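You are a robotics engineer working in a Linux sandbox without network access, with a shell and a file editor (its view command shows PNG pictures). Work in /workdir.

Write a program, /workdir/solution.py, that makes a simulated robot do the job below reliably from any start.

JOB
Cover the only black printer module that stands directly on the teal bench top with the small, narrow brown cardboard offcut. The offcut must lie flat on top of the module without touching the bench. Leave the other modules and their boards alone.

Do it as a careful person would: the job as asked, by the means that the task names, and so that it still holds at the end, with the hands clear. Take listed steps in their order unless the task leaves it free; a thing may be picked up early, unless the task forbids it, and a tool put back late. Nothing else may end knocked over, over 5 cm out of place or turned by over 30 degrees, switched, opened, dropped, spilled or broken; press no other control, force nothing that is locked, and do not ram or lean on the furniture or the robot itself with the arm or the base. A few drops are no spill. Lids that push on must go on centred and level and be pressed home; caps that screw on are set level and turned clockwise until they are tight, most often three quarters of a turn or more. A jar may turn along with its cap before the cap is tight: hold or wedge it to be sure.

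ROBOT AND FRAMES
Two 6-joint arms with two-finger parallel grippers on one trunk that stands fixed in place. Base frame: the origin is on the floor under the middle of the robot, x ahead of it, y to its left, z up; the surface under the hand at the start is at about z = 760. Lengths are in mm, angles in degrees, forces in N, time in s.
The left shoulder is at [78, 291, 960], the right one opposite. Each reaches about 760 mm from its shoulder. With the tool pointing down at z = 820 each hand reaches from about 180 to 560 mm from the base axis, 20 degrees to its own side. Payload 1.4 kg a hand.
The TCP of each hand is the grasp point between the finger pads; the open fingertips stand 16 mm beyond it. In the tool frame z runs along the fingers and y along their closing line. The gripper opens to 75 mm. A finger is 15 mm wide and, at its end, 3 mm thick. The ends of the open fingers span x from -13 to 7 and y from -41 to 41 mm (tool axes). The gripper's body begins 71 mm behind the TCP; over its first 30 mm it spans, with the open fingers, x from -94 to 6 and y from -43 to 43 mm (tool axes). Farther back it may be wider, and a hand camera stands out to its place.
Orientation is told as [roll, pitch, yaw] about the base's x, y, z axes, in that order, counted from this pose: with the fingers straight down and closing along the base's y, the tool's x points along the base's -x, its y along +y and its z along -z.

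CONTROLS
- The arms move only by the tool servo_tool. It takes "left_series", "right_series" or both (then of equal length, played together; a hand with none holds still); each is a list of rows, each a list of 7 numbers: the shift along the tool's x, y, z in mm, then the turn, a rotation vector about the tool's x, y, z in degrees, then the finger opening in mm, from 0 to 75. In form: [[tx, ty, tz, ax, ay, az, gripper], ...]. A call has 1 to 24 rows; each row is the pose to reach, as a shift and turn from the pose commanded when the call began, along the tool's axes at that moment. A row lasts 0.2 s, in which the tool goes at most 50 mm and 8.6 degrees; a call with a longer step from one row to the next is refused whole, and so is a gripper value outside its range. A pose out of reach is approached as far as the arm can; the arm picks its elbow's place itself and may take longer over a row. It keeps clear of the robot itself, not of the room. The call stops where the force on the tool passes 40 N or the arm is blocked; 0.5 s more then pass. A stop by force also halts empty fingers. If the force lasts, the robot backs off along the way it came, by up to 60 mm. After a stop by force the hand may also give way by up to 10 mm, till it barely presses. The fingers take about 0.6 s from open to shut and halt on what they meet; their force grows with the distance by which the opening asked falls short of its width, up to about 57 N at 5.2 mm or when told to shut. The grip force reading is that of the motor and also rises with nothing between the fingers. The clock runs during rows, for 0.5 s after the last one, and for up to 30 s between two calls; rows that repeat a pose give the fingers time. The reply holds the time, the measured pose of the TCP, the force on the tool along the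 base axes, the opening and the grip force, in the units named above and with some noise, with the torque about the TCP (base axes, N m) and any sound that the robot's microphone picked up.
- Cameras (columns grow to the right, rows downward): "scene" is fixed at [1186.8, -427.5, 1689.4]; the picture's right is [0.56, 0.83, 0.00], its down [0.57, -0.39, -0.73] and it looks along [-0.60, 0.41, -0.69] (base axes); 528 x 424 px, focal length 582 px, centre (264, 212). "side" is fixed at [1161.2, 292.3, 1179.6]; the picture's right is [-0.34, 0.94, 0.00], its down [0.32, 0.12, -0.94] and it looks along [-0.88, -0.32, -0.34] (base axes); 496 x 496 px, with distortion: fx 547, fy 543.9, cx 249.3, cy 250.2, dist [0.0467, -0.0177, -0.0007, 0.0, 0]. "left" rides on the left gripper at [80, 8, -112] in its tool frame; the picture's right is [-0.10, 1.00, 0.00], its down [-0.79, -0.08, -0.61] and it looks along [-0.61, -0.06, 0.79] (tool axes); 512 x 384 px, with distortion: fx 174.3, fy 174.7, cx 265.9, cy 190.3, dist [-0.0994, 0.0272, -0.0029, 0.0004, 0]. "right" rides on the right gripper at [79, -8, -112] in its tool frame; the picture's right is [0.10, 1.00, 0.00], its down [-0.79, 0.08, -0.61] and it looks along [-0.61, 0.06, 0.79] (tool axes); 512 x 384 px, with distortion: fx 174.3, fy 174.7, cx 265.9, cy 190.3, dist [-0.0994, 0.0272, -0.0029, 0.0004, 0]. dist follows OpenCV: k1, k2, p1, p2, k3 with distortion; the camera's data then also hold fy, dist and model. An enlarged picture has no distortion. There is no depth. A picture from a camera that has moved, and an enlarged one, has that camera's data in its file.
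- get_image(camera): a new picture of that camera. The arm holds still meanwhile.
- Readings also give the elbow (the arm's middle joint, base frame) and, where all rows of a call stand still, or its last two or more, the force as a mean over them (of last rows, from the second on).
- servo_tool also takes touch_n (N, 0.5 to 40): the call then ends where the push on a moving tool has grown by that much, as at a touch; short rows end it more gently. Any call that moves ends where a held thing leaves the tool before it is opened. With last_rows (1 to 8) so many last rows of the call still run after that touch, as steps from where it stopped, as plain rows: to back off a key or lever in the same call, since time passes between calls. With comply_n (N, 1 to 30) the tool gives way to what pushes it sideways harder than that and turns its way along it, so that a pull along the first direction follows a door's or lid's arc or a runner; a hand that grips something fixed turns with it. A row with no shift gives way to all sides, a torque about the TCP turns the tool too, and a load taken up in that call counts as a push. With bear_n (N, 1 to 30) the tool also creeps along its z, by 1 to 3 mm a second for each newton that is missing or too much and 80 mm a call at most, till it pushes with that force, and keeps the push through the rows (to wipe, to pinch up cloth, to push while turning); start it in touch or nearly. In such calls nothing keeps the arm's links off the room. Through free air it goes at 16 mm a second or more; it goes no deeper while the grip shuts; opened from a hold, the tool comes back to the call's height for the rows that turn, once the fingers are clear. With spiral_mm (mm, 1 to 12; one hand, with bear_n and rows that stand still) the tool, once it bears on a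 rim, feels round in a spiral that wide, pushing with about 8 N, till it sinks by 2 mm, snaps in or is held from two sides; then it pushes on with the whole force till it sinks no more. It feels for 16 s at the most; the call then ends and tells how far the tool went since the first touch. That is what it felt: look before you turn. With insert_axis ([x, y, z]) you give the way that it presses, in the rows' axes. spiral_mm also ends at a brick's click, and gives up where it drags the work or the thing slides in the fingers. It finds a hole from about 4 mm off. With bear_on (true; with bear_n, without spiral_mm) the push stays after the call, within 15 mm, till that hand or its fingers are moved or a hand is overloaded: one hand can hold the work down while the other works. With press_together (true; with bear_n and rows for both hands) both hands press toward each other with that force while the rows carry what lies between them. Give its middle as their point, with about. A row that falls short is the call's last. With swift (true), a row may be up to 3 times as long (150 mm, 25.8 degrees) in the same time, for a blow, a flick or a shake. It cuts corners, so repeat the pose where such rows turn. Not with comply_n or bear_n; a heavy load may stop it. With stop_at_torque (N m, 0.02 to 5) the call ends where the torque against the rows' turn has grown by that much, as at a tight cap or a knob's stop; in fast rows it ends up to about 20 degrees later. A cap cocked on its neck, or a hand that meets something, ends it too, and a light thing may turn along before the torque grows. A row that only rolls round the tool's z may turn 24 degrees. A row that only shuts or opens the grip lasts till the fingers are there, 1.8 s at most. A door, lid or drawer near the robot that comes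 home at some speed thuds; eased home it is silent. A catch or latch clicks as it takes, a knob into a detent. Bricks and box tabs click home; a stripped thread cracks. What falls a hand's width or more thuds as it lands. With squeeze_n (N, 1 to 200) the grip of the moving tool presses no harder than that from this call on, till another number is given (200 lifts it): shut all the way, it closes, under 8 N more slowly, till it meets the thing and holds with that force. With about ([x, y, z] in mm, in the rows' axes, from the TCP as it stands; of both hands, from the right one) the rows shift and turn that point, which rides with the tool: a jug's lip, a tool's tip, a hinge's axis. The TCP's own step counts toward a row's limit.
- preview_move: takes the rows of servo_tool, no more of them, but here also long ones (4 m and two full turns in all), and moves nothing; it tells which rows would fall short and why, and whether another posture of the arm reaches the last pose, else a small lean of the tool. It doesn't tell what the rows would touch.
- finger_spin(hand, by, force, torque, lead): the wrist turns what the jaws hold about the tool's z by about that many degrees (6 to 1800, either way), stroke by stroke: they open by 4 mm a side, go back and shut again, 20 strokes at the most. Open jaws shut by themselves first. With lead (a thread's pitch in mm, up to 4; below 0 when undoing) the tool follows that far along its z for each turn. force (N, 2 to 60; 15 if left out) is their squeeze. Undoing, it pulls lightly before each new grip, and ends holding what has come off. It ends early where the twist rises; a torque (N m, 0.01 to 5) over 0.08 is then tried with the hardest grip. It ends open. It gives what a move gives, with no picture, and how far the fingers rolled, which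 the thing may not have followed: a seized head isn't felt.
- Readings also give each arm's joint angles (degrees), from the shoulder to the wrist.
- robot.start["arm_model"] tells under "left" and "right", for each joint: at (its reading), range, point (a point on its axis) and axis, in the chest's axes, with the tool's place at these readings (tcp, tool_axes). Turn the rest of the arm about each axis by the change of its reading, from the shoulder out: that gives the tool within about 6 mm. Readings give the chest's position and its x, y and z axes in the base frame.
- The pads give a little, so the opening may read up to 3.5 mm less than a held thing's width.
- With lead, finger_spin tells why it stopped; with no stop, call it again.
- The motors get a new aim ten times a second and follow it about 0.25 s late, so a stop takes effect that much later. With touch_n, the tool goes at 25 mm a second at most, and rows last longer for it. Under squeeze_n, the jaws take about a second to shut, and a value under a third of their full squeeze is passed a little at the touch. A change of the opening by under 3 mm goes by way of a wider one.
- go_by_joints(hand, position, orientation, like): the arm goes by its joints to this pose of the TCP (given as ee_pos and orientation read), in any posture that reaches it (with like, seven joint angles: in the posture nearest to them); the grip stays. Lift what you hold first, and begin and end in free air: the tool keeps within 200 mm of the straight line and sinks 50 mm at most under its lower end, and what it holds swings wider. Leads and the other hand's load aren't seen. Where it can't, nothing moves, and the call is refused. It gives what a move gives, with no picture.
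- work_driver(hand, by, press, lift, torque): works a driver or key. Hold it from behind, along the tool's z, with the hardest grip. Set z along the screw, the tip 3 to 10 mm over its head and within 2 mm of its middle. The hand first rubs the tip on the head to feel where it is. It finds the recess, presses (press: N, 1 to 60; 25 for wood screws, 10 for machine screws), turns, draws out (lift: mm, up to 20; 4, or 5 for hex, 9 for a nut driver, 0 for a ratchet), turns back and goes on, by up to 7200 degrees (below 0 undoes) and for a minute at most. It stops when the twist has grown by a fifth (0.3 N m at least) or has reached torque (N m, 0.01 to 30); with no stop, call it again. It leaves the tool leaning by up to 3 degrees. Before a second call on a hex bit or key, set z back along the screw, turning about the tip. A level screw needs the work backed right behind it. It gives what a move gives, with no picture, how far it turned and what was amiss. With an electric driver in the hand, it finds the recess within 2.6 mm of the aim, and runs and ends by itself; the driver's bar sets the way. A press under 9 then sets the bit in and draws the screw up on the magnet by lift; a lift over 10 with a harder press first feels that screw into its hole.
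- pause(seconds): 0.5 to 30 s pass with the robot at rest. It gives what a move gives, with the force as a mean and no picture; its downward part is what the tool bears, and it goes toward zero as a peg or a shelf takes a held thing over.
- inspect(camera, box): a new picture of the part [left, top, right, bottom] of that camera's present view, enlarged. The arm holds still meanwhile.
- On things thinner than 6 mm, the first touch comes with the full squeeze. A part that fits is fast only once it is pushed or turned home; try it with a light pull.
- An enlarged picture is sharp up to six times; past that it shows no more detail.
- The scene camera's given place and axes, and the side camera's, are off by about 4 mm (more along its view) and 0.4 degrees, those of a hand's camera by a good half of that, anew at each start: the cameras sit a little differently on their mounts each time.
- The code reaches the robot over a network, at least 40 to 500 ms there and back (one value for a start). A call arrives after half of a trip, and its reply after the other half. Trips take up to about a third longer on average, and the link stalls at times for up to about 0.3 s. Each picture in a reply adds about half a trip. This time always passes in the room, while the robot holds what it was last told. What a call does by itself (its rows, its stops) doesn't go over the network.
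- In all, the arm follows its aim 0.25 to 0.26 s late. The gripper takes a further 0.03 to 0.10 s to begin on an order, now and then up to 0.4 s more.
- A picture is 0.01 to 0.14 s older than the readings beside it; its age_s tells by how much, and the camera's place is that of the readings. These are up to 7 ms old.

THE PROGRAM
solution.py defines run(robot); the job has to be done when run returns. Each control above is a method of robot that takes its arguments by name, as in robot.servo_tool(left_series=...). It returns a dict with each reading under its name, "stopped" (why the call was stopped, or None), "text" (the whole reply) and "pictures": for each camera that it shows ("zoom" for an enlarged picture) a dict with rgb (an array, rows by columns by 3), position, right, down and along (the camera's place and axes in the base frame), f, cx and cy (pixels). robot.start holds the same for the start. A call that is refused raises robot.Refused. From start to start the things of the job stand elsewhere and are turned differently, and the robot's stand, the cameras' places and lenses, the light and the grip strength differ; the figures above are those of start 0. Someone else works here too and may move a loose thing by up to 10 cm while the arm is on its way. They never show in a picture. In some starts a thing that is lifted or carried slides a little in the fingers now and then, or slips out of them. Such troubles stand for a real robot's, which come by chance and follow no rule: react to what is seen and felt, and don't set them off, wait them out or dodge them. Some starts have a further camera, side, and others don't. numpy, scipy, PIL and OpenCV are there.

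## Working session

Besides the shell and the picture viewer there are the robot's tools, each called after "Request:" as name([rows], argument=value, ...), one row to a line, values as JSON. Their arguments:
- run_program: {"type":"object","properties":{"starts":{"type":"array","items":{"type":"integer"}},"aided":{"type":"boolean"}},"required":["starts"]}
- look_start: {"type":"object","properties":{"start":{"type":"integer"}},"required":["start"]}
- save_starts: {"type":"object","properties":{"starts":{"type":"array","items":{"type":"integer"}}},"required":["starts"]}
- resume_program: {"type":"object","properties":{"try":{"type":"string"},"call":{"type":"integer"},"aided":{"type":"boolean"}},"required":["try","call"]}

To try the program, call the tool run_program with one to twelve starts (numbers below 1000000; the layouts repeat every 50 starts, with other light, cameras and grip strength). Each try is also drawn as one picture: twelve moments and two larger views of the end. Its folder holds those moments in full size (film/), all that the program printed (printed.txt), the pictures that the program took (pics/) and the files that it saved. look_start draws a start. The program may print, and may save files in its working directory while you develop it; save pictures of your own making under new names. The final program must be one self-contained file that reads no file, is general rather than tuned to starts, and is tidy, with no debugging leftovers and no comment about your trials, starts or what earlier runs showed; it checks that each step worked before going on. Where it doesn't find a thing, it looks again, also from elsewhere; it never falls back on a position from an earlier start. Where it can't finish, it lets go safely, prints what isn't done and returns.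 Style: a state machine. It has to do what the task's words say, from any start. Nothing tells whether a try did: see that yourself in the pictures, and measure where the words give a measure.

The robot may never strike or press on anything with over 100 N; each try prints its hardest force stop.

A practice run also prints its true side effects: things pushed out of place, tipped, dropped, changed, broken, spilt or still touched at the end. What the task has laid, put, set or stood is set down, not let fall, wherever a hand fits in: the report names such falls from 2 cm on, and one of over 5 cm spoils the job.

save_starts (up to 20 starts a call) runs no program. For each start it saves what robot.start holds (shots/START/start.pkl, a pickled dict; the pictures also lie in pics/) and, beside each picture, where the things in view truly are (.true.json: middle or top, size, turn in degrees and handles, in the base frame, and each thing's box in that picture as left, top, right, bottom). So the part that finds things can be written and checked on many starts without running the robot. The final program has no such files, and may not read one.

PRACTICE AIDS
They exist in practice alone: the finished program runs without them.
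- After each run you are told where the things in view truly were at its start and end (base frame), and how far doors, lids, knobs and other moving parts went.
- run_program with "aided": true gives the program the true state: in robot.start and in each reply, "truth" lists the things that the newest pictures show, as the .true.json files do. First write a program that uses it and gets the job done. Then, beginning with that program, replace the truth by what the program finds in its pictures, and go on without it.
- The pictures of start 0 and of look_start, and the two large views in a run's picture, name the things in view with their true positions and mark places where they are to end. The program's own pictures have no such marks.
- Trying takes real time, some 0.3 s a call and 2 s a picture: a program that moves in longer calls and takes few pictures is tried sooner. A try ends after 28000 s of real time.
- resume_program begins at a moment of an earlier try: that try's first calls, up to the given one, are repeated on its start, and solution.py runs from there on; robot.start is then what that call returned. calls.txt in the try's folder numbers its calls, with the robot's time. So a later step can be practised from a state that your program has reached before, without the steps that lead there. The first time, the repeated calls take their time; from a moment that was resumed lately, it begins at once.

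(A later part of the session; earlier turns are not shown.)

```bash
cd /workdir/dev && python3 mkfinal.py install; cat p0_head.py p1_geom.py p4_arm.py
```

```text
unused: ['_', '__getitem__', '__init__', '__matmul__', 'carry', 'lay', 'pinch', 'plan', 'survey', 'touch_down', 'verify']
undefined: ['trouble']
suspect: [] lines 1417
"""Cover the lone printer module with the cardboard offcut.

The offcut is wider than the jaws open, so the left hand first pushes it until
one end overhangs the bench edge, pinches that end with the tool level, carries
it over the module and lays it down. The right hand's camera, parked above the
bench, and the fixed cameras measure every step.
Lengths are in mm, angles in degrees, places in the base frame.
"""
from contextlib import suppress
from dataclasses import dataclass

import cv2
import numpy as np
from numpy.lib.stride_tricks import sliding_window_view
from scipy.linalg import block_diag
from scipy.ndimage import gaussian_filter, map_coordinates
from scipy.spatial.transform import Rotation

BENCH_Z = 760.0
CARD_HALF = np.array([130.0, 62.5, 1.5])
MODULE_HALF = np.array([35.5, 28.0, 16.0])
MODULE_RADIUS = 46.0
MODULE_TOP = BENCH_Z + 2 * MODULE_HALF[2]
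SHOULDER = {"left": np.array([60.0, 300.0, 960.0]), "right": np.array([60.0, -300.0, 960.0])}
UP = np.array([0.0, 0.0, 1.0])


class Failure(Exception):
    """The job cannot be carried on."""


# ---------------------------------------------------------------- geometry

def turn(axis, degrees):
    """Rotation matrices about a base axis, for a number or an array of angles."""
    angle = np.radians(np.asarray(degrees, float))
    k = "xyz".index(axis)
    i, j = (k + 1) % 3, (k + 2) % 3
    matrix = np.zeros(angle.shape + (3, 3))
    matrix[..., k, k] = 1
    matrix[..., i, i] = matrix[..., j, j] = np.cos(angle)
    matrix[..., j, i] = np.sin(angle)
    matrix[..., i, j] = -np.sin(angle)
    return matrix


def from_vector(degrees):
    return Rotation.from_rotvec(degrees, degrees=True).as_matrix()


def to_vector(matrix):
    return Rotation.from_matrix(matrix).as_rotvec(degrees=True)


def rotate(matrix, vector):
    return (matrix @ np.asarray(vector, float)[..., None])[..., 0]


def direction(heading):
    return turn("z", heading)[..., 0]


def heading_of(vector):
    return np.degrees(np.arctan2(vector[..., 1], vector[..., 0]))


def dot(first, second):
    return np.sum(first * second, axis=-1)


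def flat_length(vector):
    return np.hypot(vector[..., 0], vector[..., 1])


def wrap(angle, period=360.0):
    return (angle + period / 2) % period - period / 2


def at_height(point, z):
    point = np.array(point, float)
    point[..., 2] = z
    return point


def combinations(*values):
    return [grid.ravel() for grid in np.meshgrid(*values, indexing="ij")]


@dataclass
class Pose:
    """A place and three axes (the columns); both may hold whole arrays of them."""
    point: np.ndarray
    axes: np.ndarray

    def __matmul__(self, other):
        return Pose(self.to_base(other.point), self.axes @ other.axes)

    def __getitem__(self, index):
        return Pose(self.point[index], self.axes[index])

    def inverse(self):
        back = np.swapaxes(self.axes, -1, -2)
        return Pose(-rotate(back, self.point), back)

    def to_base(self, local):
        return self.point + rotate(self.axes, local)

    def to_local(self, point):
        return self.inverse().to_base(point)

    def shifted(self, shift):
        return Pose(self.point + shift, self.axes)

    def nudged(self, change):
        """Shifted by change[:3] and turned about its own place by change[3:]."""
        return Pose(self.point + change[:3], from_vector(change[3:]) @ self.axes)

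    @property
    def yaw(self):
        return heading_of(self.axes[..., 0])

    @property
    def tilt(self):
        return np.degrees(np.arccos(np.clip(self.axes[..., 2, 2], -1, 1)))


ORIGIN = Pose(np.zeros(3), np.eye(3))


def difference(pose, other):
    """The shift and turn that nudge the other pose into the first."""
    return np.concatenate([pose.point - other.point, to_vector(pose.axes @ other.axes.T)])


def lying(point, yaw):
    """The pose of the offcut flat on the bench."""
    return Pose(at_height(point, BENCH_Z + CARD_HALF[2]), turn("z", yaw))


def box_corners(half):
    """The top corners of a box, anticlockwise, then the bottom ones."""
    return np.array([[x, y, z] for z in (1, -1)
                     for x, y in ((1, 1), (-1, 1), (-1, -1), (1, -1))]) * half


def card_gap(card, point):
    """How far a point lies outside the offcut's outline (negative inside)."""
    excess = np.abs(card.to_local(point)[..., :2]) - CARD_HALF[:2]
    return flat_length(np.maximum(excess, 0)) + np.minimum(excess.max(axis=-1), 0)


@dataclass
class Edge:
    """The bench's edge: the heading of its inward normal and its offset."""
    heading: float
    offset: float

    def inside(self, point):
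        return point @ direction(self.heading) - self.offset

    def along(self, point):
        return point @ direction(self.heading + 90)

    def place(self, along, inside):
        frame = np.stack(np.broadcast_arrays(self.offset + inside, along, BENCH_Z), -1)
        return rotate(turn("z", self.heading), frame)




# -------------------------------------------------------------------- arms

class Arm:
    """One arm: its commanded pose, its read pose, and the error its camera found in that."""
    DOWN = np.diag([-1.0, 1.0, -1.0])

    def __init__(self, robot, hand):
        self.robot, self.hand = robot, hand
        self.read(robot.start)
        self.command = self.reading
        self.opening = 75.0
        self.error = ORIGIN

    def read(self, reply):
        turned = Rotation.from_euler("xyz", reply[self.hand + "_orientation"], degrees=True)
        self.reading = Pose(np.array(reply[self.hand + "_ee_pos"], float), turned.as_matrix() @ self.DOWN)
        self.gap = reply[self.hand + "_opening"]
        self.squeeze = reply[self.hand + "_grasp_force"]  # DEV

    @property
    def tool(self):
        return self.reading @ self.error

    @property
    def tip_lag(self):
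        return self.reading.to_base(TIP) - self.command.to_base(TIP)

    @property
    def gripping(self):
        """Whether something keeps the shut fingers apart."""
        return self.opening == 0 and self.gap > 0.6

    def travel(self, target):
        """Go to a pose through free air, well above the bench."""
        angles = Rotation.from_matrix(target.axes @ self.DOWN).as_euler("xyz", degrees=True)
        like = np.insert(joints_of(self.hand, target), 2, 0)
        self.error = ORIGIN
        try:
            self.read(self.robot.go_by_joints(hand=self.hand, position=target.point.tolist(),
                                              orientation=angles.tolist(), like=like.tolist()))
            self.command = target
        except self.robot.Refused:
            self.move(target)
        return np.linalg.norm(self.reading.point - target.point) < 40

    def move(self, target, opening=None, step=20.0, rest=0):
        """Servo to a pose along an even change of posture; False if the arm was stopped."""
        first, last = posture_of(self.hand, self.command), posture_of(self.hand, target)
        path = tool_in(self.hand, np.linspace(first, last, 21))
        way = np.linalg.norm(np.diff(path.point, axis=0), axis=1).max() / step
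        swing = np.linalg.norm(to_vector(np.swapaxes(path.axes[:-1], 1, 2) @ path.axes[1:]), axis=1).max() / (step / 5)
        opening = self.opening if opening is None else opening
        count = max(1, int(np.ceil(20 * max(way, swing))), int(abs(opening - self.opening) / step))
        shares = np.minimum(np.arange(1, count + rest + 1) / count, 1)
        openings = self.opening + shares * (opening - self.opening)
        for part in np.array_split(np.arange(len(shares)), -(-len(shares) // 24)):
            path = tool_in(self.hand, first + shares[part, None] * (last - first))
            steps = self.command.inverse() @ path
            rows = np.column_stack([steps.point, to_vector(steps.axes), np.clip(openings[part], 0, 75)])
            reply = self.robot.servo_tool(**{self.hand + "_series": rows.tolist()})
            self.read(reply)
            self.opening = round(openings[part[-1]], 2)
            self.command = self.reading if reply["stopped"] else path[-1]
            log("   move", self.hand, reply["clock"], self.reading.point, "lag", difference(self.reading, self.command), "F", reply[self.hand + "_ft_force"], "j", joints_of(self.hand, self.reading), "o", self.gap, self.squeeze, reply["stopped"] or "", extra(reply))  # DEV
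            if reply["stopped"]:
                return False
        return True

    def steer(self, target, tolerance=3.0, step=12.0):
        """Bring the tool itself, which trails its command, to a pose; False if it won't get there."""
        for _ in range(6):
            change = difference(target, self.tool)
            if np.linalg.norm(change[:3]) < tolerance and np.linalg.norm(change[3:]) < tolerance / 2:
                break
            if not self.move(self.command.nudged(change), step=step):
                return False
        return np.linalg.norm(target.point - self.tool.point) < 3 * tolerance

    def rise(self, height):
        return self.command.point[2] >= height or self.move(raised(self.command, height))

    def shut(self):
        self.move(self.command, opening=0, step=6)
        self.move(self.command, opening=0, rest=3)

    def feel_down(self, z):
        """Lower the fingertip until it stays behind its command, on a surface near that height."""
        free_lag = self.tip_lag[2]
        depth = self.tool.to_base(TIP)[2] - z + 10
        for _ in range(5):
            if not self.move(self.command.shifted(-depth * UP), step=6):
                return False
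            depth = 10 - (self.tip_lag[2] - free_lag)
            if depth < 3:
                return True
        return False
```

```bash
cd /workdir/dev && cat p5_job.py
```

```text
# --------------------------------------------------------------------- job

def lookout(place, heading, pitch):
    """The tool pose that puts a hand's camera at a place."""
    axes = tool_axes(heading, pitch, 0)
    return Pose(np.array(place, float) - axes @ HAND_CAMERA, axes)


LOOKOUTS = [{"left": lookout([230, 330, 1170], -35, 52), "right": lookout([200, -385, 1150], 36, 45)},
            {"left": lookout([240, 260, 1190], -15, 50), "right": lookout([230, -240, 1160], 40, 50)},
            {"left": lookout([260, 420, 1120], -20, 50), "right": lookout([200, -390, 1160], 15, 56)}]
BENCH_MIDDLE = np.array([560.0, 0.0, BENCH_Z + CARD_HALF[2]])
TRAVEL_Z, CARRY_HOVER, PRESS_LAG = BENCH_Z + 150, 65.0, 14.0
ON_BENCH = np.array([15, 15, 0.1, 0.02, 0.02, 8])
OFF_BENCH = np.array([15, 15, 12, 5, 5, 6])
AS_SEEN = np.array([1, 1, 0.1, 0.02, 0.02, 0.3])


def lies_flat(card, z):
    return card.tilt < 3.5 and abs(card.point[2] - CARD_HALF[2] - z) < 12


class Job:
    """The state machine: each state is a method that returns the next state's name."""
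    VISITS = {"survey": 10, "plan": 140, "touch_down": 24, "push": 110, "pinch": 8,
              "carry": 8, "lay": 6, "put_back": 4, "verify": 6}

    def __init__(self, robot):
        self.eyes = Eyes(robot)
        self.arms = {hand: Arm(robot, hand) for hand in SHOULDER}
        self.posts = dict.fromkeys(SHOULDER)  # the number of the lookout at which each idle hand stands
        self.site = self.planner = None
        self.card, self.spread = None, ON_BENCH  # the offcut as last seen; how it may differ next
        self.stroke, self.touching = None, False  # the push under way
        self.contacts = []  # where pushes have begun
        self.pinch_poses = None  # the tool before and at the pinch
        self.goal = None  # the offcut, still held, as it meets the module
        self.hold = None  # the held offcut in the tool's frame
        self.picked = self.lifted = None  # the commands before and after lifting it

    def run(self):
        state, visits = "survey", dict.fromkeys(self.VISITS, 0)
        while state != "done":
            visits[state] += 1
            if visits[state] > self.VISITS[state]:
                raise Failure(f"the step '{state}' keeps going wrong")
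            log("STATE", state)  # DEV
            state = getattr(self, state)()

    def withdraw(self):
        """Leave the offcut resting somewhere, with both hands clear of it."""
        self.lift_finger()
        if self.hold is not None:
            self.put_back()
        for arm in self.arms.values():
            arm.rise(TRAVEL_Z)

    # Looking

    @property
    def watchers(self):
        return self.eyes.fixed + [hand for hand, post in self.posts.items() if post is not None]

    @property
    def aligned_watchers(self):
        return [name for name in self.watchers if self.eyes.cameras[name].aligned]

    def station(self, hand, post):
        """Park a hand, open, where its camera overlooks the bench."""
        if self.posts[hand] != post:
            arm = self.take(hand)
            arm.rise(TRAVEL_Z)
            arm.travel(LOOKOUTS[post][hand])
            arm.move(arm.command, opening=75)
            self.eyes.hand_moved(hand, post)
            self.posts[hand] = post

    def take(self, hand):
        """Put a hand to work: its camera no longer watches."""
        self.posts[hand] = None
        return self.arms[hand]

    def look_for_card(self, guess, half=160):
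        """Measure the offcut near a guess, failing that anywhere round it; False if unseen."""
        card = self.eyes.card(self.watchers, guess, self.spread)
        return self.note_card(card or self.search_round(guess.point, half))

    def search_round(self, centre, half):
        """Try each camera's best guess, those of aligned cameras and whole views first."""
        found = [(self.eyes.cameras[name].aligned, *search_card(self.eyes.glance(name), centre, half))
                 for name in self.watchers]
        for _, _, guess in sorted(found, key=lambda item: item[:2], reverse=True):
            card = guess and self.eyes.card(self.watchers, guess, self.spread)
            if card:
                return card
        return None

    def note_card(self, card):
        report_card(self, card)  # DEV
        if card and self.hold is None and lies_flat(card, BENCH_Z):
            card, self.spread = lying(card.point, card.yaw), ON_BENCH
        self.card = card
        return card is not None

    def card_stayed(self):
        """Look at the resting offcut again; False if it is no longer where it was."""
        before = self.card
        return (self.look_for_card(before) and flat_length(self.card.point - before.point) < 10
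                and abs(wrap(self.card.yaw - before.yaw, 180)) < 5)

    def measure_hold(self):
        """Note how the offcut lies in the left hand; False if it is not seen there."""
        tool = self.arms["left"].tool
        if not self.look_for_card(tool @ self.hold):
            return False
        log("   grip", self.card.to_local(tool.point), "tilt %.1f" % self.card.tilt, difference(self.card, tool @ self.hold))  # DEV
        held = abs(self.card.to_local(tool.point)[2]) < 25 and card_gap(self.card, tool.point) < 20
        if held:
            self.hold = tool.inverse() @ self.card
        return held

    def card_held(self):
        """Measure the offcut in the hand, from other lookouts if need be."""
        for post in (self.posts["right"], *reversed(range(len(LOOKOUTS)))):
            self.station("right", post)
            if self.measure_hold():
                return True
            if not self.arms["left"].gripping:
                break
        return False

    def card_covers(self):
        """Whether the offcut lies flat at the module's height and all round over it."""
        return (lies_flat(self.card, MODULE_TOP)
                and card_gap(self.card, self.site.module) < 5 - MODULE_RADIUS)

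    def find_module(self):
        """The module's middle, or None; once seen, it is looked for only near that place."""
        centre, half = (self.site.module, 130) if self.site else (BENCH_MIDDLE, 450)
        views = [self.eyes.glance(name) for name in self.aligned_watchers if name != "side"]
        for guess in module_candidates(views, centre, half)[:6]:
            module = self.eyes.module(self.watchers, guess)
            if module is not None:
                return module
        return None

    def module_gone(self):
        """Whether a camera shows bare bench where the module stood."""
        module = self.site.module
        views = [self.eyes.zoom(name, module, 90) for name in self.aligned_watchers]
        core = level_grid(module, 0, 15, 5, module[2])
        log("   bare", [round(float(view.sample(view.teal & ~view.black, core).mean()), 2) for view in views if view])  # DEV
        return any(view.sample(view.bench, core).mean() > 0.7 for view in views if view)

    def find_edge(self):
        for name in ("right", "scene", "side"):
            if name in self.aligned_watchers:
                view = self.eyes.zoom(name, self.card.point, 280)
                edge = view and fit_edge(view, self.card.point)
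                if edge:
                    return edge
        return None

    def find_site(self):
        """Measure the module, the bench's edge and the other things; None if one is missing."""
        module = self.find_module()
        if self.site:
            module, edge = self.site.module if module is None else module, self.site.edge
        else:
            edge = self.find_edge()
        report_site(self, module, edge)  # DEV
        if module is None or edge is None:
            return None
        views = [self.eyes.glance(name) for name in self.aligned_watchers]
        return Site(edge, Clutter(views, self.card, module, edge), module)

    def register(self, arm):
        """Find where the tool truly is from its camera's view of the offcut."""
        self.eyes.hand_moved(arm.hand)
        view = self.eyes.glance(arm.hand)
        if self.eyes.card([arm.hand], self.card, AS_SEEN):
            arm.error = arm.reading.inverse() @ view.pose @ view.told.inverse() @ arm.reading
        log("   register", view.camera.aligned, difference(arm.tool, arm.reading))  # DEV

    # Moving

    def approach(self, hand, tool, opening):
        """Bring a hand to a pose above its work, the other hand watching."""
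        for other in SHOULDER:
            if other != hand and self.posts[other] is None:
                self.station(other, 0)
        arm = self.take(hand)
        arm.rise(TRAVEL_Z)
        return arm.travel(raised(tool, TRAVEL_Z)) and arm.move(tool, opening=opening)

    def lift_finger(self):
        """Ease the fingertip off the bench and back from the offcut, then raise it."""
        if self.touching:
            arm = self.arms[self.stroke.hand]
            arm.move(arm.command.shifted(arm.tip_lag), step=10)
            arm.move(arm.command.shifted(45 * UP - 20 * self.stroke.way), step=10)
            arm.rise(TRAVEL_Z)
            self.touching = False

    def let_go(self):
        """Open the left hand and draw it level off the offcut's end, then up."""
        arm = self.arms["left"]
        arm.move(arm.command, opening=max(arm.opening, LAY_OPENING), step=4, rest=3)
        self.hold = None
        arm.move(backed(arm.command, RETREAT), step=8)
        arm.rise(TRAVEL_Z)

    # States

    def survey(self):
        """Find the offcut, the module and the bench's edge, from other lookouts if need be."""
        self.lift_finger()
        for post in range(len(LOOKOUTS)):
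            for hand in SHOULDER:
                self.station(hand, post)
            site = self.note_card(self.search_round(BENCH_MIDDLE, 450)) and self.find_site()
            if site:
                self.site, self.planner = site, PushPlanner(site, self.contacts)
                dev_clutter(self)  # DEV
                return "verify" if self.card_covers() else "plan"
        raise Failure("the offcut, the module or the bench's edge was not found")

    def plan(self):
        """Choose between pinching the offcut where it lies and pushing it on."""
        if self.card is None:
            return "survey"
        card = lying(self.card.point, self.card.yaw)
        tools, readies, (merit,) = pinch_options("left", card[None], self.site)
        self.pinch_poses, cost, strokes = (readies[0], tools[0]), pinch_cost(merit), []
        if self.touching:
            tip = self.arms[self.stroke.hand].tool.to_base(TIP)
            strokes += self.planner.go_on(card, tip, self.stroke)
        if cost > CONTACT_COST["left"] and not (strokes and strokes[0].cost < self.stroke.cost - 5):
            strokes += self.planner.start(card)
        stroke = min((stroke for stroke in strokes if stroke.cost < cost), key=lambda stroke: stroke.cost, default=None)
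        log("   plan merit %.2f" % merit, stroke and (stroke.hand, stroke.style, stroke.normal, self.card.to_local(stroke.contact)[:2].round(), round(float(heading_of(stroke.way))), stroke.length, round(stroke.cost), stroke.fresh))  # DEV
        if stroke is None or stroke.fresh:
            self.lift_finger()
        if stroke is None:
            return "pinch" if cost < HOPELESS else "survey"
        self.stroke = stroke
        return "touch_down" if stroke.fresh else "push"

    def touch_down(self):
        """Set the shut fingertips on the bench beside the offcut."""
        stroke, arm = self.stroke, self.arms[self.stroke.hand]
        self.contacts.append(stroke.contact)
        tip = stroke.contact - START_GAP * stroke.way
        tool = pushing_tools(stroke.hand, tip, stroke.way, stroke.style)[0]
        if not self.approach(stroke.hand, tool.shifted(55 * UP), 0):
            return "survey"
        self.register(arm)
        if not self.card_stayed():
            return "plan"
        arm.move(arm.command.shifted(tip + 25 * UP - arm.tool.to_base(TIP)), step=12)
        arm.move(arm.command.shifted(at_height(tip - arm.tool.to_base(TIP), 0)), step=12)
        self.touching = True
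        if arm.feel_down(BENCH_Z) and self.card_stayed():
            log("   down", arm.tool.to_base(TIP) - tip)  # DEV
            return "push"
        self.lift_finger()
        return "plan"

    def push(self):
        """Slide the fingertip a short way and see where the offcut went."""
        stroke, arm = self.stroke, self.arms[self.stroke.hand]
        length = min(stroke.length, 45)
        gap = max(card_gap(self.card, arm.tool.to_base(TIP)) - 6, 0) + 10 * stroke.fresh
        tip = at_height(arm.command.to_base(TIP) + (length + gap) * stroke.way,
                        arm.reading.to_base(TIP)[2] - PRESS_LAG)
        moved = arm.move(pushing_tools(stroke.hand, tip, stroke.way, stroke.style)[0], step=8)
        self.look_for_card(self.card.shifted(0.6 * length * stroke.way))
        log("   tip", self.card and self.card.to_local(arm.tool.to_base(TIP)))  # DEV
        if not moved:
            self.lift_finger()
        return "plan"

    def pinch(self):
        """Slide the open fingers over the overhanging end, shut them and lift."""
        arm, (ready, tool) = self.arms["left"], self.pinch_poses
        if not self.approach("left", ready.shifted(HOVER * UP), PINCH_OPENING):
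            return "survey"
        self.register(arm)
        if not self.card_stayed():
            return "plan"
        if not (arm.steer(ready, 4) and self.card_stayed() and arm.steer(tool)):
            self.let_go()
            return "survey"
        self.hold, self.spread = squared(self.card.inverse() @ tool).inverse(), OFF_BENCH
        self.picked = arm.command
        arm.shut()
        droop = max(0, -2 * CARD_HALF[0] * tool.axes[2, 2])
        arm.move(arm.command.shifted((75 + droop) * UP), step=10)
        self.lifted = arm.command
        return "carry" if self.measure_hold() or arm.gripping else "put_back"

    def carry(self):
        """Take the offcut to a hover over the module."""
        arm = self.arms["left"]
        module = self.find_module()
        report_site(self, module, None)  # DEV
        if module is not None:
            self.site.module = module
        self.goal = lay_options("left", squared(self.hold.inverse())[None], self.site)[0][0]
        arrived = arm.move(self.goal.shifted(CARRY_HOVER * UP) @ self.hold.inverse(), step=14)
        if not self.card_held():
            return "put_back"
        if arrived and not self.module_gone():
            return "lay"
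        arm.move(self.lifted, step=14)
        return "carry"

    def lay(self):
        """Lower the offcut onto the module under the cameras' eyes and let it go."""
        arm = self.arms["left"]
        for height, tolerance in ((LAY_HOVER, 8), (12, 4), (0, 4)):
            for tries_left in range(6, -1, -1):
                change = difference(self.goal.shifted(height * UP), self.card) * [1, 1, 1, 1, 1, 0]
                miss = max(np.linalg.norm(change[:3]) / tolerance, np.linalg.norm(change[3:]) / 2)
                log("   lay", height, change)  # DEV
                if miss < 1 or not tries_left:
                    break
                arm.move(self.card.nudged(change) @ self.card.inverse() @ arm.command, step=6)
                if not self.card_held():
                    return "put_back"
            if miss > 4:
                arm.rise(MODULE_TOP + CARRY_HOVER)
                return "carry"
        self.let_go()
        return "verify"

    def put_back(self):
        """Free the left hand; an offcut that it may still hold goes back where it was taken."""
        arm = self.arms["left"]
        if arm.gripping:
            arm.rise(MODULE_TOP + CARRY_HOVER)
            arm.move(self.lifted, step=14)
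            arm.move(self.picked, step=8)
        self.let_go()
        return "survey"

    def verify(self):
        """With the hand away, check that the offcut lies flat and centred on the module."""
        self.station("left", 0)
        rest = Pose(at_height(self.site.module, MODULE_TOP + CARD_HALF[2]), turn("z", self.card.yaw))
        seen = self.look_for_card(rest)
        log("   verify", self.card and (self.card.point - rest.point, self.card.tilt))  # DEV
        return "done" if seen and self.card_covers() else "survey"


def run(robot):
    job = Job(robot)
    try:
        job.run()
        print("The offcut lies flat on the module.")
    except (Failure, robot.Refused) as trouble:
        print(f"Not done: the offcut does not cover the module ({trouble}).")
        with suppress(robot.Refused):
            job.withdraw()
```

```bash
cd /workdir/dev && cat p2_vision.py
```

```text
# ------------------------------------------------------------------ vision

@dataclass
class Camera:
    """A camera's name, the correction to its told pose, and whether that is known yet."""
    name: str
    fix: np.ndarray
    aligned: bool = False


class View:
    """One picture with its colour classes and its camera's geometry."""

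    def __init__(self, camera, picture):
        self.camera = camera
        self.rgb = np.ascontiguousarray(picture["rgb"], np.uint8)
        self.size = np.array(self.rgb.shape[1::-1])
        self.told = Pose(np.array(picture["position"], float), Rotation.from_matrix(
            np.transpose([picture["right"], picture["down"], picture["along"]])).as_matrix())
        self.focal = np.array([picture["f"], picture.get("fy", picture["f"])], float)
        self.centre = np.array([picture["cx"], picture["cy"]], float) - 0.5
        dist = picture.get("dist")
        self.dist = np.zeros(5) if dist is None else np.array(dist, float)
        smooth = cv2.GaussianBlur(self.rgb.astype(np.float32) / 255, (0, 0), 0.7)
        hue, colour, value = np.moveaxis(cv2.cvtColor(smooth, cv2.COLOR_RGB2HSV), -1, 0)
        self.teal = (hue > 170) & (hue < 215) & (colour > 0.24) & (value > 0.12)
        self.brown = (hue > 8) & (hue < np.where(colour > 0.62, 38, 44)) & (colour > 0.17) & (value > 0.14)
        level = np.median(value[self.teal]) if self.teal.any() else 0.55
        shadow = self.teal & (colour > 0.5) & (value > 0.25 * level)
        self.black = (value < 0.42 * level) & ~shadow
        self.bench = self.teal & ~self.black
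        self.dull = (value < 0.7 * level) & (colour < 0.3)
        self.grey = (value <= level) & (colour < 0.24)
        self.pale = (value > level) & (colour <= 0.3)

    @property
    def pose(self):
        return self.told.nudged(self.camera.fix)

    def pixels(self, points):
        pose = self.pose
        local = (points - pose.point) @ pose.axes
        x, y = np.moveaxis(local[..., :2] / np.maximum(local[..., 2:], 1e-3), -1, 0)
        k1, k2, p1, p2, k3 = self.dist
        r2 = np.minimum(x * x + y * y, 4.0)
        gain = 1 + r2 * (k1 + r2 * (k2 + r2 * k3))
        plane = np.stack([x * gain + 2 * p1 * x * y + p2 * (r2 + 2 * x * x),
                          y * gain + 2 * p2 * x * y + p1 * (r2 + 2 * y * y)], -1)
        return np.clip(plane * self.focal + self.centre, -1e4, 1e4)

    def rays(self, pixels):
        """Unit rays through pixels, in the camera's own axes."""
        if not len(pixels):
            return np.zeros((0, 3))
        plane = ((np.asarray(pixels, float) - self.centre) / self.focal).reshape(-1, 1, 2)
        plane = cv2.undistortPointsIter(plane, np.eye(3), self.dist, None, None,
                                        (cv2.TERM_CRITERIA_COUNT, 30, 0))[:, 0]
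        rays = np.column_stack([plane, np.ones(len(plane))])
        return rays / np.linalg.norm(rays, axis=1, keepdims=True)

    def sample(self, mask, points):
        """The mask's value at the picture of each point; 0 out of view."""
        pixels = self.pixels(points).astype(np.float32)
        return cv2.remap(mask.astype(np.float32), pixels, None, cv2.INTER_LINEAR)

    def scale(self, point):
        """Pixels per mm at a point."""
        return self.focal[0] / np.linalg.norm(point - self.pose.point)

    def painted(self, points):
        """The mask of the points' convex hull in the picture."""
        mask = np.zeros(self.rgb.shape[:2], np.uint8)
        cv2.fillConvexPoly(mask, cv2.convexHull(np.round(self.pixels(points.reshape(-1, 3))).astype(np.int32)), 1)
        return mask.astype(bool)

    def outline(self, mask, hidden, count=160):
        """Rays along a mask's border, save where it meets `hidden` or the frame."""
        contours, _ = cv2.findContours(mask.astype(np.uint8), cv2.RETR_EXTERNAL, cv2.CHAIN_APPROX_NONE)
        pixels = np.concatenate([c[:, 0] for c in contours] + [np.zeros((0, 2), int)])
        keep = np.all((pixels > 1) & (pixels < self.size - 2), axis=1) & ~hidden[pixels[:, 1], pixels[:, 0]]
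        pixels = pixels[keep]
        return self.rays(pixels[::max(1, len(pixels) // count)])


def morph(mask, operation, radius):
    size = 2 * max(1, int(round(radius))) + 1
    kernel = cv2.getStructuringElement(cv2.MORPH_ELLIPSE, (size, size))
    return cv2.morphologyEx(mask.astype(np.uint8), operation, kernel).astype(bool)


def on_plane(pose, rays, z):
    """Where a camera's rays meet a level plane."""
    rays = rays @ pose.axes.T
    return pose.point + rays * ((z - pose.point[2]) / np.minimum(rays[:, 2], -1e-3))[:, None]


def level_grid(centre, yaw, half, step, z):
    x, y = np.meshgrid(np.arange(-half, half + 1, step), np.arange(-half, half + 1, step))
    return at_height(np.stack([x, y, 0 * x], -1) @ turn("z", yaw).T + centre, z)


def search_card(view, centre, half):
    """How well a brown rectangle of the offcut's size fits at best, and its level pose, if any."""
    step = 5
    grid = level_grid(centre, 0, half + 170, step, centre[2] + CARD_HALF[2])
    brown = view.sample(view.brown, grid)
    evidence = brown - 0.6 * view.sample(view.bench, grid) - 0.1 * view.sample(~view.brown, grid)
    offsets = level_grid(np.zeros(3), 0, 185, step, 0)
    within = np.abs(grid - centre)[..., :2].max(axis=-1) <= half
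    best = (0.12, None)
    for yaw in range(0, 180, 5):
        gap = card_gap(Pose(np.zeros(3), turn("z", yaw)), offsets)
        body, rim = np.float32(gap < 0), np.float32((gap > 12) & (gap < 38))
        score = (cv2.filter2D(evidence, -1, body / body.sum())
                 - 2.0 * cv2.filter2D(brown, -1, rim / rim.sum())) * within
        index = np.unravel_index(score.argmax(), score.shape)
        if score[index] > best[0]:
            best = (score[index], Pose(grid[index] - CARD_HALF[2] * UP, turn("z", yaw)))
    return best


def card_outline(view, card, slack):
    """Rays along the unhidden border of the brown patch where the offcut should be."""
    scale = view.scale(card.point)
    corners = card.to_base(box_corners(CARD_HALF))
    expected = view.painted(corners)
    region = view.painted(corners[:, None] + box_corners(slack * np.array([0.8, 0.8, 0.5])))
    count, labels = cv2.connectedComponents(np.uint8(morph(view.brown, cv2.MORPH_OPEN, 2.5 * scale) & region))
    nearness = np.exp(-cv2.distanceTransform(np.uint8(~expected), cv2.DIST_L2, 3) / (0.3 * slack * scale))
    weight, area = np.bincount(labels.ravel(), nearness.ravel(), count), np.bincount(labels.ravel(), None, count)
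    weight[0] = 0
    mask = (((weight == weight.max()) | (weight > 0.9 * area)) & (weight > 100 * scale ** 2))[labels]
    hidden = (view.grey | view.dull | view.black) & ~morph(mask, cv2.MORPH_DILATE, 3 * scale)
    hidden = morph(morph(hidden, cv2.MORPH_OPEN, 1.5 * scale) | ~region, cv2.MORPH_DILATE, 5 * scale + 1)
    return view.outline(morph(mask, cv2.MORPH_DILATE, 1), hidden)


def card_agreement(view, camera, rays, card):
    """How well a picture bears out a pose of the offcut; under 1 it does not."""
    errors, _, places = outline_errors(camera, rays, card)
    fitting = np.abs(errors) < 2.5
    bearings = heading_of(card.to_local(places[fitting]) / CARD_HALF)
    seen = view.pose @ camera.inverse() @ card
    local = level_grid(np.zeros(3), 0, 150, 5, CARD_HALF[2])
    gap, grid = card_gap(ORIGIN, local), seen.to_base(local)
    bench = view.sample(view.bench, grid)[gap < -6].mean()
    spill = view.sample(view.brown, grid)[(gap > 8) & (gap < 18)].mean()
    return min(fitting.mean() / 0.4, len(np.unique(bearings // 10)) / 10, 2 - bench / 0.06, 2 - spill / 0.25)


def outline_errors(camera, rays, card):
    """For each ray: how far it passes outside the offcut, which way, and where."""
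    rays = rays @ camera.axes.T
    corners = (card.to_base(box_corners(CARD_HALF)) - camera.point).reshape(2, 4, 3)
    sides = np.roll(corners, -1, axis=1) - corners
    normals = np.cross(corners, sides)
    normals /= np.linalg.norm(normals, axis=-1, keepdims=True)
    sight = card.point - camera.point
    normals *= -np.sign(normals @ sight)[..., None]
    outside = normals @ rays.T
    side = outside.min(axis=0).argmax(axis=0)
    layer = outside[:, side, np.arange(len(rays))].argmin(axis=0)
    normal, corner = normals[layer, side], corners[layer, side]
    across = np.cross(normal, sides[layer, side])
    depth = np.sum(corner * across, axis=1) / np.sum(rays * across, axis=1)
    distance = np.linalg.norm(sight)
    reach = rays * np.clip(depth, max(distance - 150, 20), distance + 150)[:, None]
    return np.sum(normal * reach, axis=1), normal, camera.point + reach


def sighting_errors(camera, ray, point):
    """The same for a ray that should pass through a point."""
    ray = camera.axes @ ray
    side = np.cross(ray, UP) / flat_length(ray)
    normals = np.array([side, np.cross(ray, side)])
    return normals @ (camera.point - point), normals, np.array([point, point])


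def leverage(normals, places, pivot):
    """How errors along normals change as a body shifts and turns about its pivot."""
    return np.hstack([normals, np.radians(np.cross(places - pivot, normals))])


def module_candidates(views, centre, half):
    """Places of black lumps of the module's size with teal bench all round, best first."""
    step = 4
    grid = level_grid(centre, 0, half + 100, step, BENCH_Z + MODULE_HALF[2])
    radius = flat_length(level_grid(np.zeros(3), 0, 100, step, 0))
    core, rim = np.float32(radius < 30), np.float32((radius > 62) & (radius < 92))
    within = np.abs(grid - centre)[..., :2].max(axis=-1) <= half
    found = []
    for view in views:
        black = view.sample(view.black, grid)
        score = (cv2.filter2D(black, -1, core / core.sum()) - 2.5 * cv2.filter2D(black, -1, rim / rim.sum()))
        bench = cv2.filter2D(view.sample(view.teal, grid), -1, rim / rim.sum())
        score = score * np.minimum(bench / 0.7, 1) * (bench > 0.3) * within
        for _ in range(3):
            index = np.unravel_index(score.argmax(), score.shape)
            if score[index] > 0.2:
                found.append((score[index], grid[index]))
            score = score * (flat_length(grid - grid[index]) > 70)
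    return [point for _, point in sorted(found, key=lambda item: -item[0])]


def module_sighting(view, guess):
    """The ray to the middle of a whole, free-standing module near a guess, or None."""
    scale = view.scale(guess)
    lumps = morph(morph(view.black, cv2.MORPH_CLOSE, 3 * scale), cv2.MORPH_OPEN, 6 * scale)
    solid = np.zeros(lumps.shape, np.uint8)
    contours, _ = cv2.findContours(morph(view.black, cv2.MORPH_CLOSE, 4 * scale).astype(np.uint8),
                                   cv2.RETR_EXTERNAL, cv2.CHAIN_APPROX_SIMPLE)
    cv2.drawContours(solid, contours, -1, 1, cv2.FILLED)
    solid = morph(solid & ~view.bench | lumps, cv2.MORPH_CLOSE, 1.5 * scale)
    contours, _ = cv2.findContours(morph(solid, cv2.MORPH_OPEN, 6.5 * scale).astype(np.uint8),
                                   cv2.RETR_EXTERNAL, cv2.CHAIN_APPROX_SIMPLE)
    expected = view.painted(guess + box_corners(MODULE_HALF)).sum()
    for contour in contours:
        hull = cv2.convexHull(contour)
        moments = cv2.moments(hull)
        framed = np.all((hull[:, 0] > 2) & (hull[:, 0] < view.size - 3))
        if not framed or not 0.55 < moments["m00"] / max(expected, 1) < 1.35:
            continue
        middle = np.array([moments["m10"], moments["m01"]]) / moments["m00"]
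        body = cv2.fillConvexPoly(np.zeros(lumps.shape, np.uint8), hull, 1).astype(bool)
        rim = morph(body, cv2.MORPH_DILATE, 16 * scale) & ~morph(body, cv2.MORPH_DILATE, 6 * scale)
        free = view.brown[rim].mean() < 0.1 and (view.teal | view.pale)[rim].mean() > 0.7
        close = np.linalg.norm(middle - view.pixels(guess)) < 45 * scale
        if free and close and view.black[body].mean() > 0.45:
            return view.rays([middle])[0]
    return None


def fit_edge(view, near):
    """The straight border of the teal top that faces the left shoulder, or None."""
    scale = view.scale(near)
    count, labels = cv2.connectedComponents(morph(view.teal, cv2.MORPH_OPEN, 3 * scale).astype(np.uint8))
    around = view.painted(near + box_corners(np.array([170, 170, 0])))
    top = labels == 1 + np.argmax(np.bincount(labels[around], minlength=count + 1)[1:])
    rays = view.outline(top, morph(view.brown | view.black, cv2.MORPH_DILATE, 6 * scale + 1), 800)
    points = on_plane(view.pose, rays, BENCH_Z)
    points = points[flat_length(points - near) < 550]
    best, edge = 20, None
    for heading in np.arange(-180, 180, 1.0):
        offsets = np.sort(points @ direction(heading))
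        beyond = np.arange(len(offsets))
        score = np.searchsorted(offsets, offsets + 7) - 1.5 * beyond
        score *= (offsets > SHOULDER["left"] @ direction(heading)) & (offsets < view.pose.point @ direction(heading))
        if len(score) and score.max() > best:
            best, edge = score.max(), Edge(heading, offsets[score.argmax()] + 3.5)
    if edge is None:
        return None
    for width in (6, 4, 3):
        line = points[np.abs(edge.inside(points)) < width]
        if len(line) < 20 or np.ptp(edge.along(line)) < 150:
            return None
        heading = edge.heading - np.degrees(np.arctan(np.polyfit(edge.along(line), edge.inside(line), 1)[0]))
        edge = Edge(heading, np.mean(line @ direction(heading)) - 0.5 / scale)
    return edge


class Clutter:
    """Distance from each place on the bench to the nearest thing, save offcut and module."""
    STEP, HALF, CENTRE = 5, 600, np.array([600.0, 0.0, 0.0])

    def __init__(self, views, card, module, edge):
        grid = level_grid(self.CENTRE, 0, self.HALF, self.STEP, BENCH_Z + 5)
        taken = np.any([view.sample(view.black | view.brown | view.dull, grid) > 0.5 for view in views], axis=0)
        taken &= np.all([view.sample(view.bench, grid) < 0.9 for view in views], axis=0)
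        taken &= (card_gap(card, grid) > 25) & (flat_length(grid - module) > 75) & (edge.inside(grid) > 25)
        self.distance = self.STEP * cv2.distanceTransform(np.uint8(~taken), cv2.DIST_L2, 3)

    def gap(self, points):
        index = np.round((points - self.CENTRE + self.HALF)[..., :2] / self.STEP).astype(int)
        index = np.clip(index, 0, len(self.distance) - 1)
        return self.distance[index[..., 1], index[..., 0]]


class Eyes:
    """All cameras. Every measurement also refines where each camera truly is."""
    MOUNT_DOUBT = np.array([4.0, 4.0, 4.0, 0.4, 0.4, 0.4])
    HAND_DOUBT = np.array([8.0, 8.0, 8.0, 3.5, 3.5, 3.5])
    RETURN_DOUBT = np.array([3.0, 3.0, 3.0, 0.3, 0.3, 0.3])
    DRIFT = np.array([0.2, 0.2, 0.2, 0.02, 0.02, 0.02])

    def __init__(self, robot):
        self.robot = robot
        names = [name for name in ("scene", "side", "right", "left") if name in robot.start["pictures"]]
        self.cameras = {name: Camera(name, np.zeros(6), name not in SHOULDER) for name in names}
        self.slots = {name: slice(6 * k, 6 * k + 6) for k, name in enumerate(names)}
        self.doubt = np.diag(np.concatenate(
            [self.HAND_DOUBT if name in SHOULDER else self.MOUNT_DOUBT for name in names]) ** 2)
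        self.fixed = [name for name in names if name not in SHOULDER]
        self.wide, self.at_posts = {}, {}

    def hand_moved(self, hand, post=None):
        """A hand's camera lies differently in each posture, but alike each time at the same post."""
        camera, slot = Camera(hand, np.zeros(6)), self.slots[hand]
        if post is not None:
            camera = self.at_posts.setdefault((hand, post), camera)
        self.doubt[slot, :] = self.doubt[:, slot] = 0
        self.doubt[slot, slot] = np.diag((self.RETURN_DOUBT if camera.aligned else self.HAND_DOUBT) ** 2)
        self.cameras[hand] = camera
        self.wide.pop(hand, None)

    def glance(self, name):
        """A new picture of a camera's whole view."""
        self.wide[name] = View(self.cameras[name], self.robot.get_image(camera=name)["pictures"][name])
        return self.wide[name]

    def zoom(self, name, points, margin):
        """An enlarged picture round some points, or None where they are out of view."""
        wide = self.wide.get(name) or self.glance(name)
        points = np.atleast_2d(points)
        pixels = wide.pixels((points[:, None] + box_corners(margin * np.array([1, 1, 0.3]))).reshape(-1, 3))
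        low = np.clip(pixels.min(axis=0), 0, wide.size).astype(int)
        high = np.clip(pixels.max(axis=0), 0, wide.size).astype(int)
        if np.any(high - low < 20):
            return None
        if np.max((high - low) / wide.size) > 0.75:
            return self.glance(name)
        reply = self.robot.inspect(camera=name, box=low.tolist() + high.tolist())
        return View(self.cameras[name], reply["pictures"]["zoom"])

    def outlines(self, names, guess, slack):
        """The offcut's outline in every one of these cameras that shows enough of it."""
        found = []
        for name in names:
            unsure = 0 if self.cameras[name].aligned else 0.12 * np.linalg.norm(
                guess.point - (self.wide.get(name) or self.glance(name)).pose.point)
            view = self.zoom(name, guess.to_base(box_corners(CARD_HALF)), slack + unsure)
            rays = [] if view is None else card_outline(view, guess, slack + unsure)
            if len(rays) >= 30:
                found.append((view, rays))
        return found

    def sightings(self, names, guess):
        """Rays to the module from every one of these cameras that shows it whole."""
        views = [self.zoom(name, guess, 90) for name in names if self.cameras[name].aligned]
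        rays = [(view, module_sighting(view, guess)) for view in views if view is not None]
        return [(view, ray) for view, ray in rays if ray is not None]

    def card(self, names, guess, spread):
        """The offcut's pose near a guess, or None."""
        return self.fit_card(self.outlines(names, guess, 15 + 1.5 * spread[:3].max()), guess, spread)

    def fit_card(self, outlines, guess, spread):
        """The pose that explains the outlines; cameras that disagree are left out."""
        while outlines:
            def terms(change, poses):
                card = guess.nudged(change)
                for (view, rays), pose in zip(outlines, poses):
                    errors, normals, places = outline_errors(pose, rays, card)
                    yield errors, normals, places, -leverage(normals, places, card.point)

            views = [view for view, _ in outlines]
            state, doubt, _ = self.solve(views, terms, spread, np.geomspace(50, 1.5, 24))
            merit = [card_agreement(view, self.pose_in(view, state), rays, guess.nudged(state[:6]))
                     for view, rays in outlines]
            if min(merit) < 1:
                outlines = [item for k, item in enumerate(outlines) if k != np.argmin(merit)]
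                continue
            sigma = np.sqrt(np.diag(doubt)[:6])
            if sigma[:3].max() > 7 or sigma[3:].max() > 1.5:
                return None
            self.commit(views, state, doubt)
            return guess.nudged(state[:6])
        return None

    def module(self, names, guess):
        """The middle of the module near a guess, or None."""
        sightings = self.sightings(names, guess)
        if not any(view.camera.name != "side" for view, _ in sightings):
            return None

        def terms(change, poses):
            for (view, ray), pose in zip(sightings, poses):
                errors, normals, places = sighting_errors(pose, ray, guess + change[:3])
                yield errors, normals, places, -leverage(normals, places, places)

        views = [view for view, _ in sightings]
        state, doubt, errors = self.solve(views, terms, np.array([50, 50, 0.1, 1, 1, 1]), np.geomspace(50, 4, 8))
        if np.median([np.linalg.norm(error) for error in errors]) > 8:
            return None
        self.commit(views, state, doubt)
        return guess + state[:3]

    def pose_in(self, view, state):
        return view.told.nudged(state[6:][self.slots[view.camera.name]])

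    def solve(self, views, terms, spread, widths):
        """Robust Gauss-Newton over a thing's change of pose and all cameras' corrections."""
        start = np.concatenate([np.zeros(6)] + [camera.fix for camera in self.cameras.values()])
        drift = np.diag(np.tile(self.DRIFT, len(self.cameras)) ** 2)
        prior = block_diag(np.diag(spread ** -2.0), np.linalg.inv(self.doubt + drift))
        state = start.copy()
        for width in widths:
            normal, pull, errors = prior.copy(), prior @ (start - state), []
            poses = [self.pose_in(view, state) for view in views]
            for view, pose, (error, ways, places, slope) in zip(views, poses, terms(state[:6], poses)):
                rows = np.zeros((len(error), len(state)))
                rows[:, :6] = slope
                rows[:, 6:][:, self.slots[view.camera.name]] = leverage(ways, places, pose.point)
                weight = 1 / (max(3.0, 0.5 * width) * (1 + (error / width / 1.5) ** 2)) ** 2
                normal += rows.T * weight @ rows
                pull -= rows.T @ (weight * error)
                errors.append(error)
            state += np.linalg.solve(normal, pull)
        return state, np.linalg.inv(normal), errors

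    def commit(self, views, state, doubt):
        self.doubt = doubt[6:, 6:]
        for name, camera in self.cameras.items():
            camera.fix = state[6:][self.slots[name]]
        for view in views:
            view.camera.aligned = True
```

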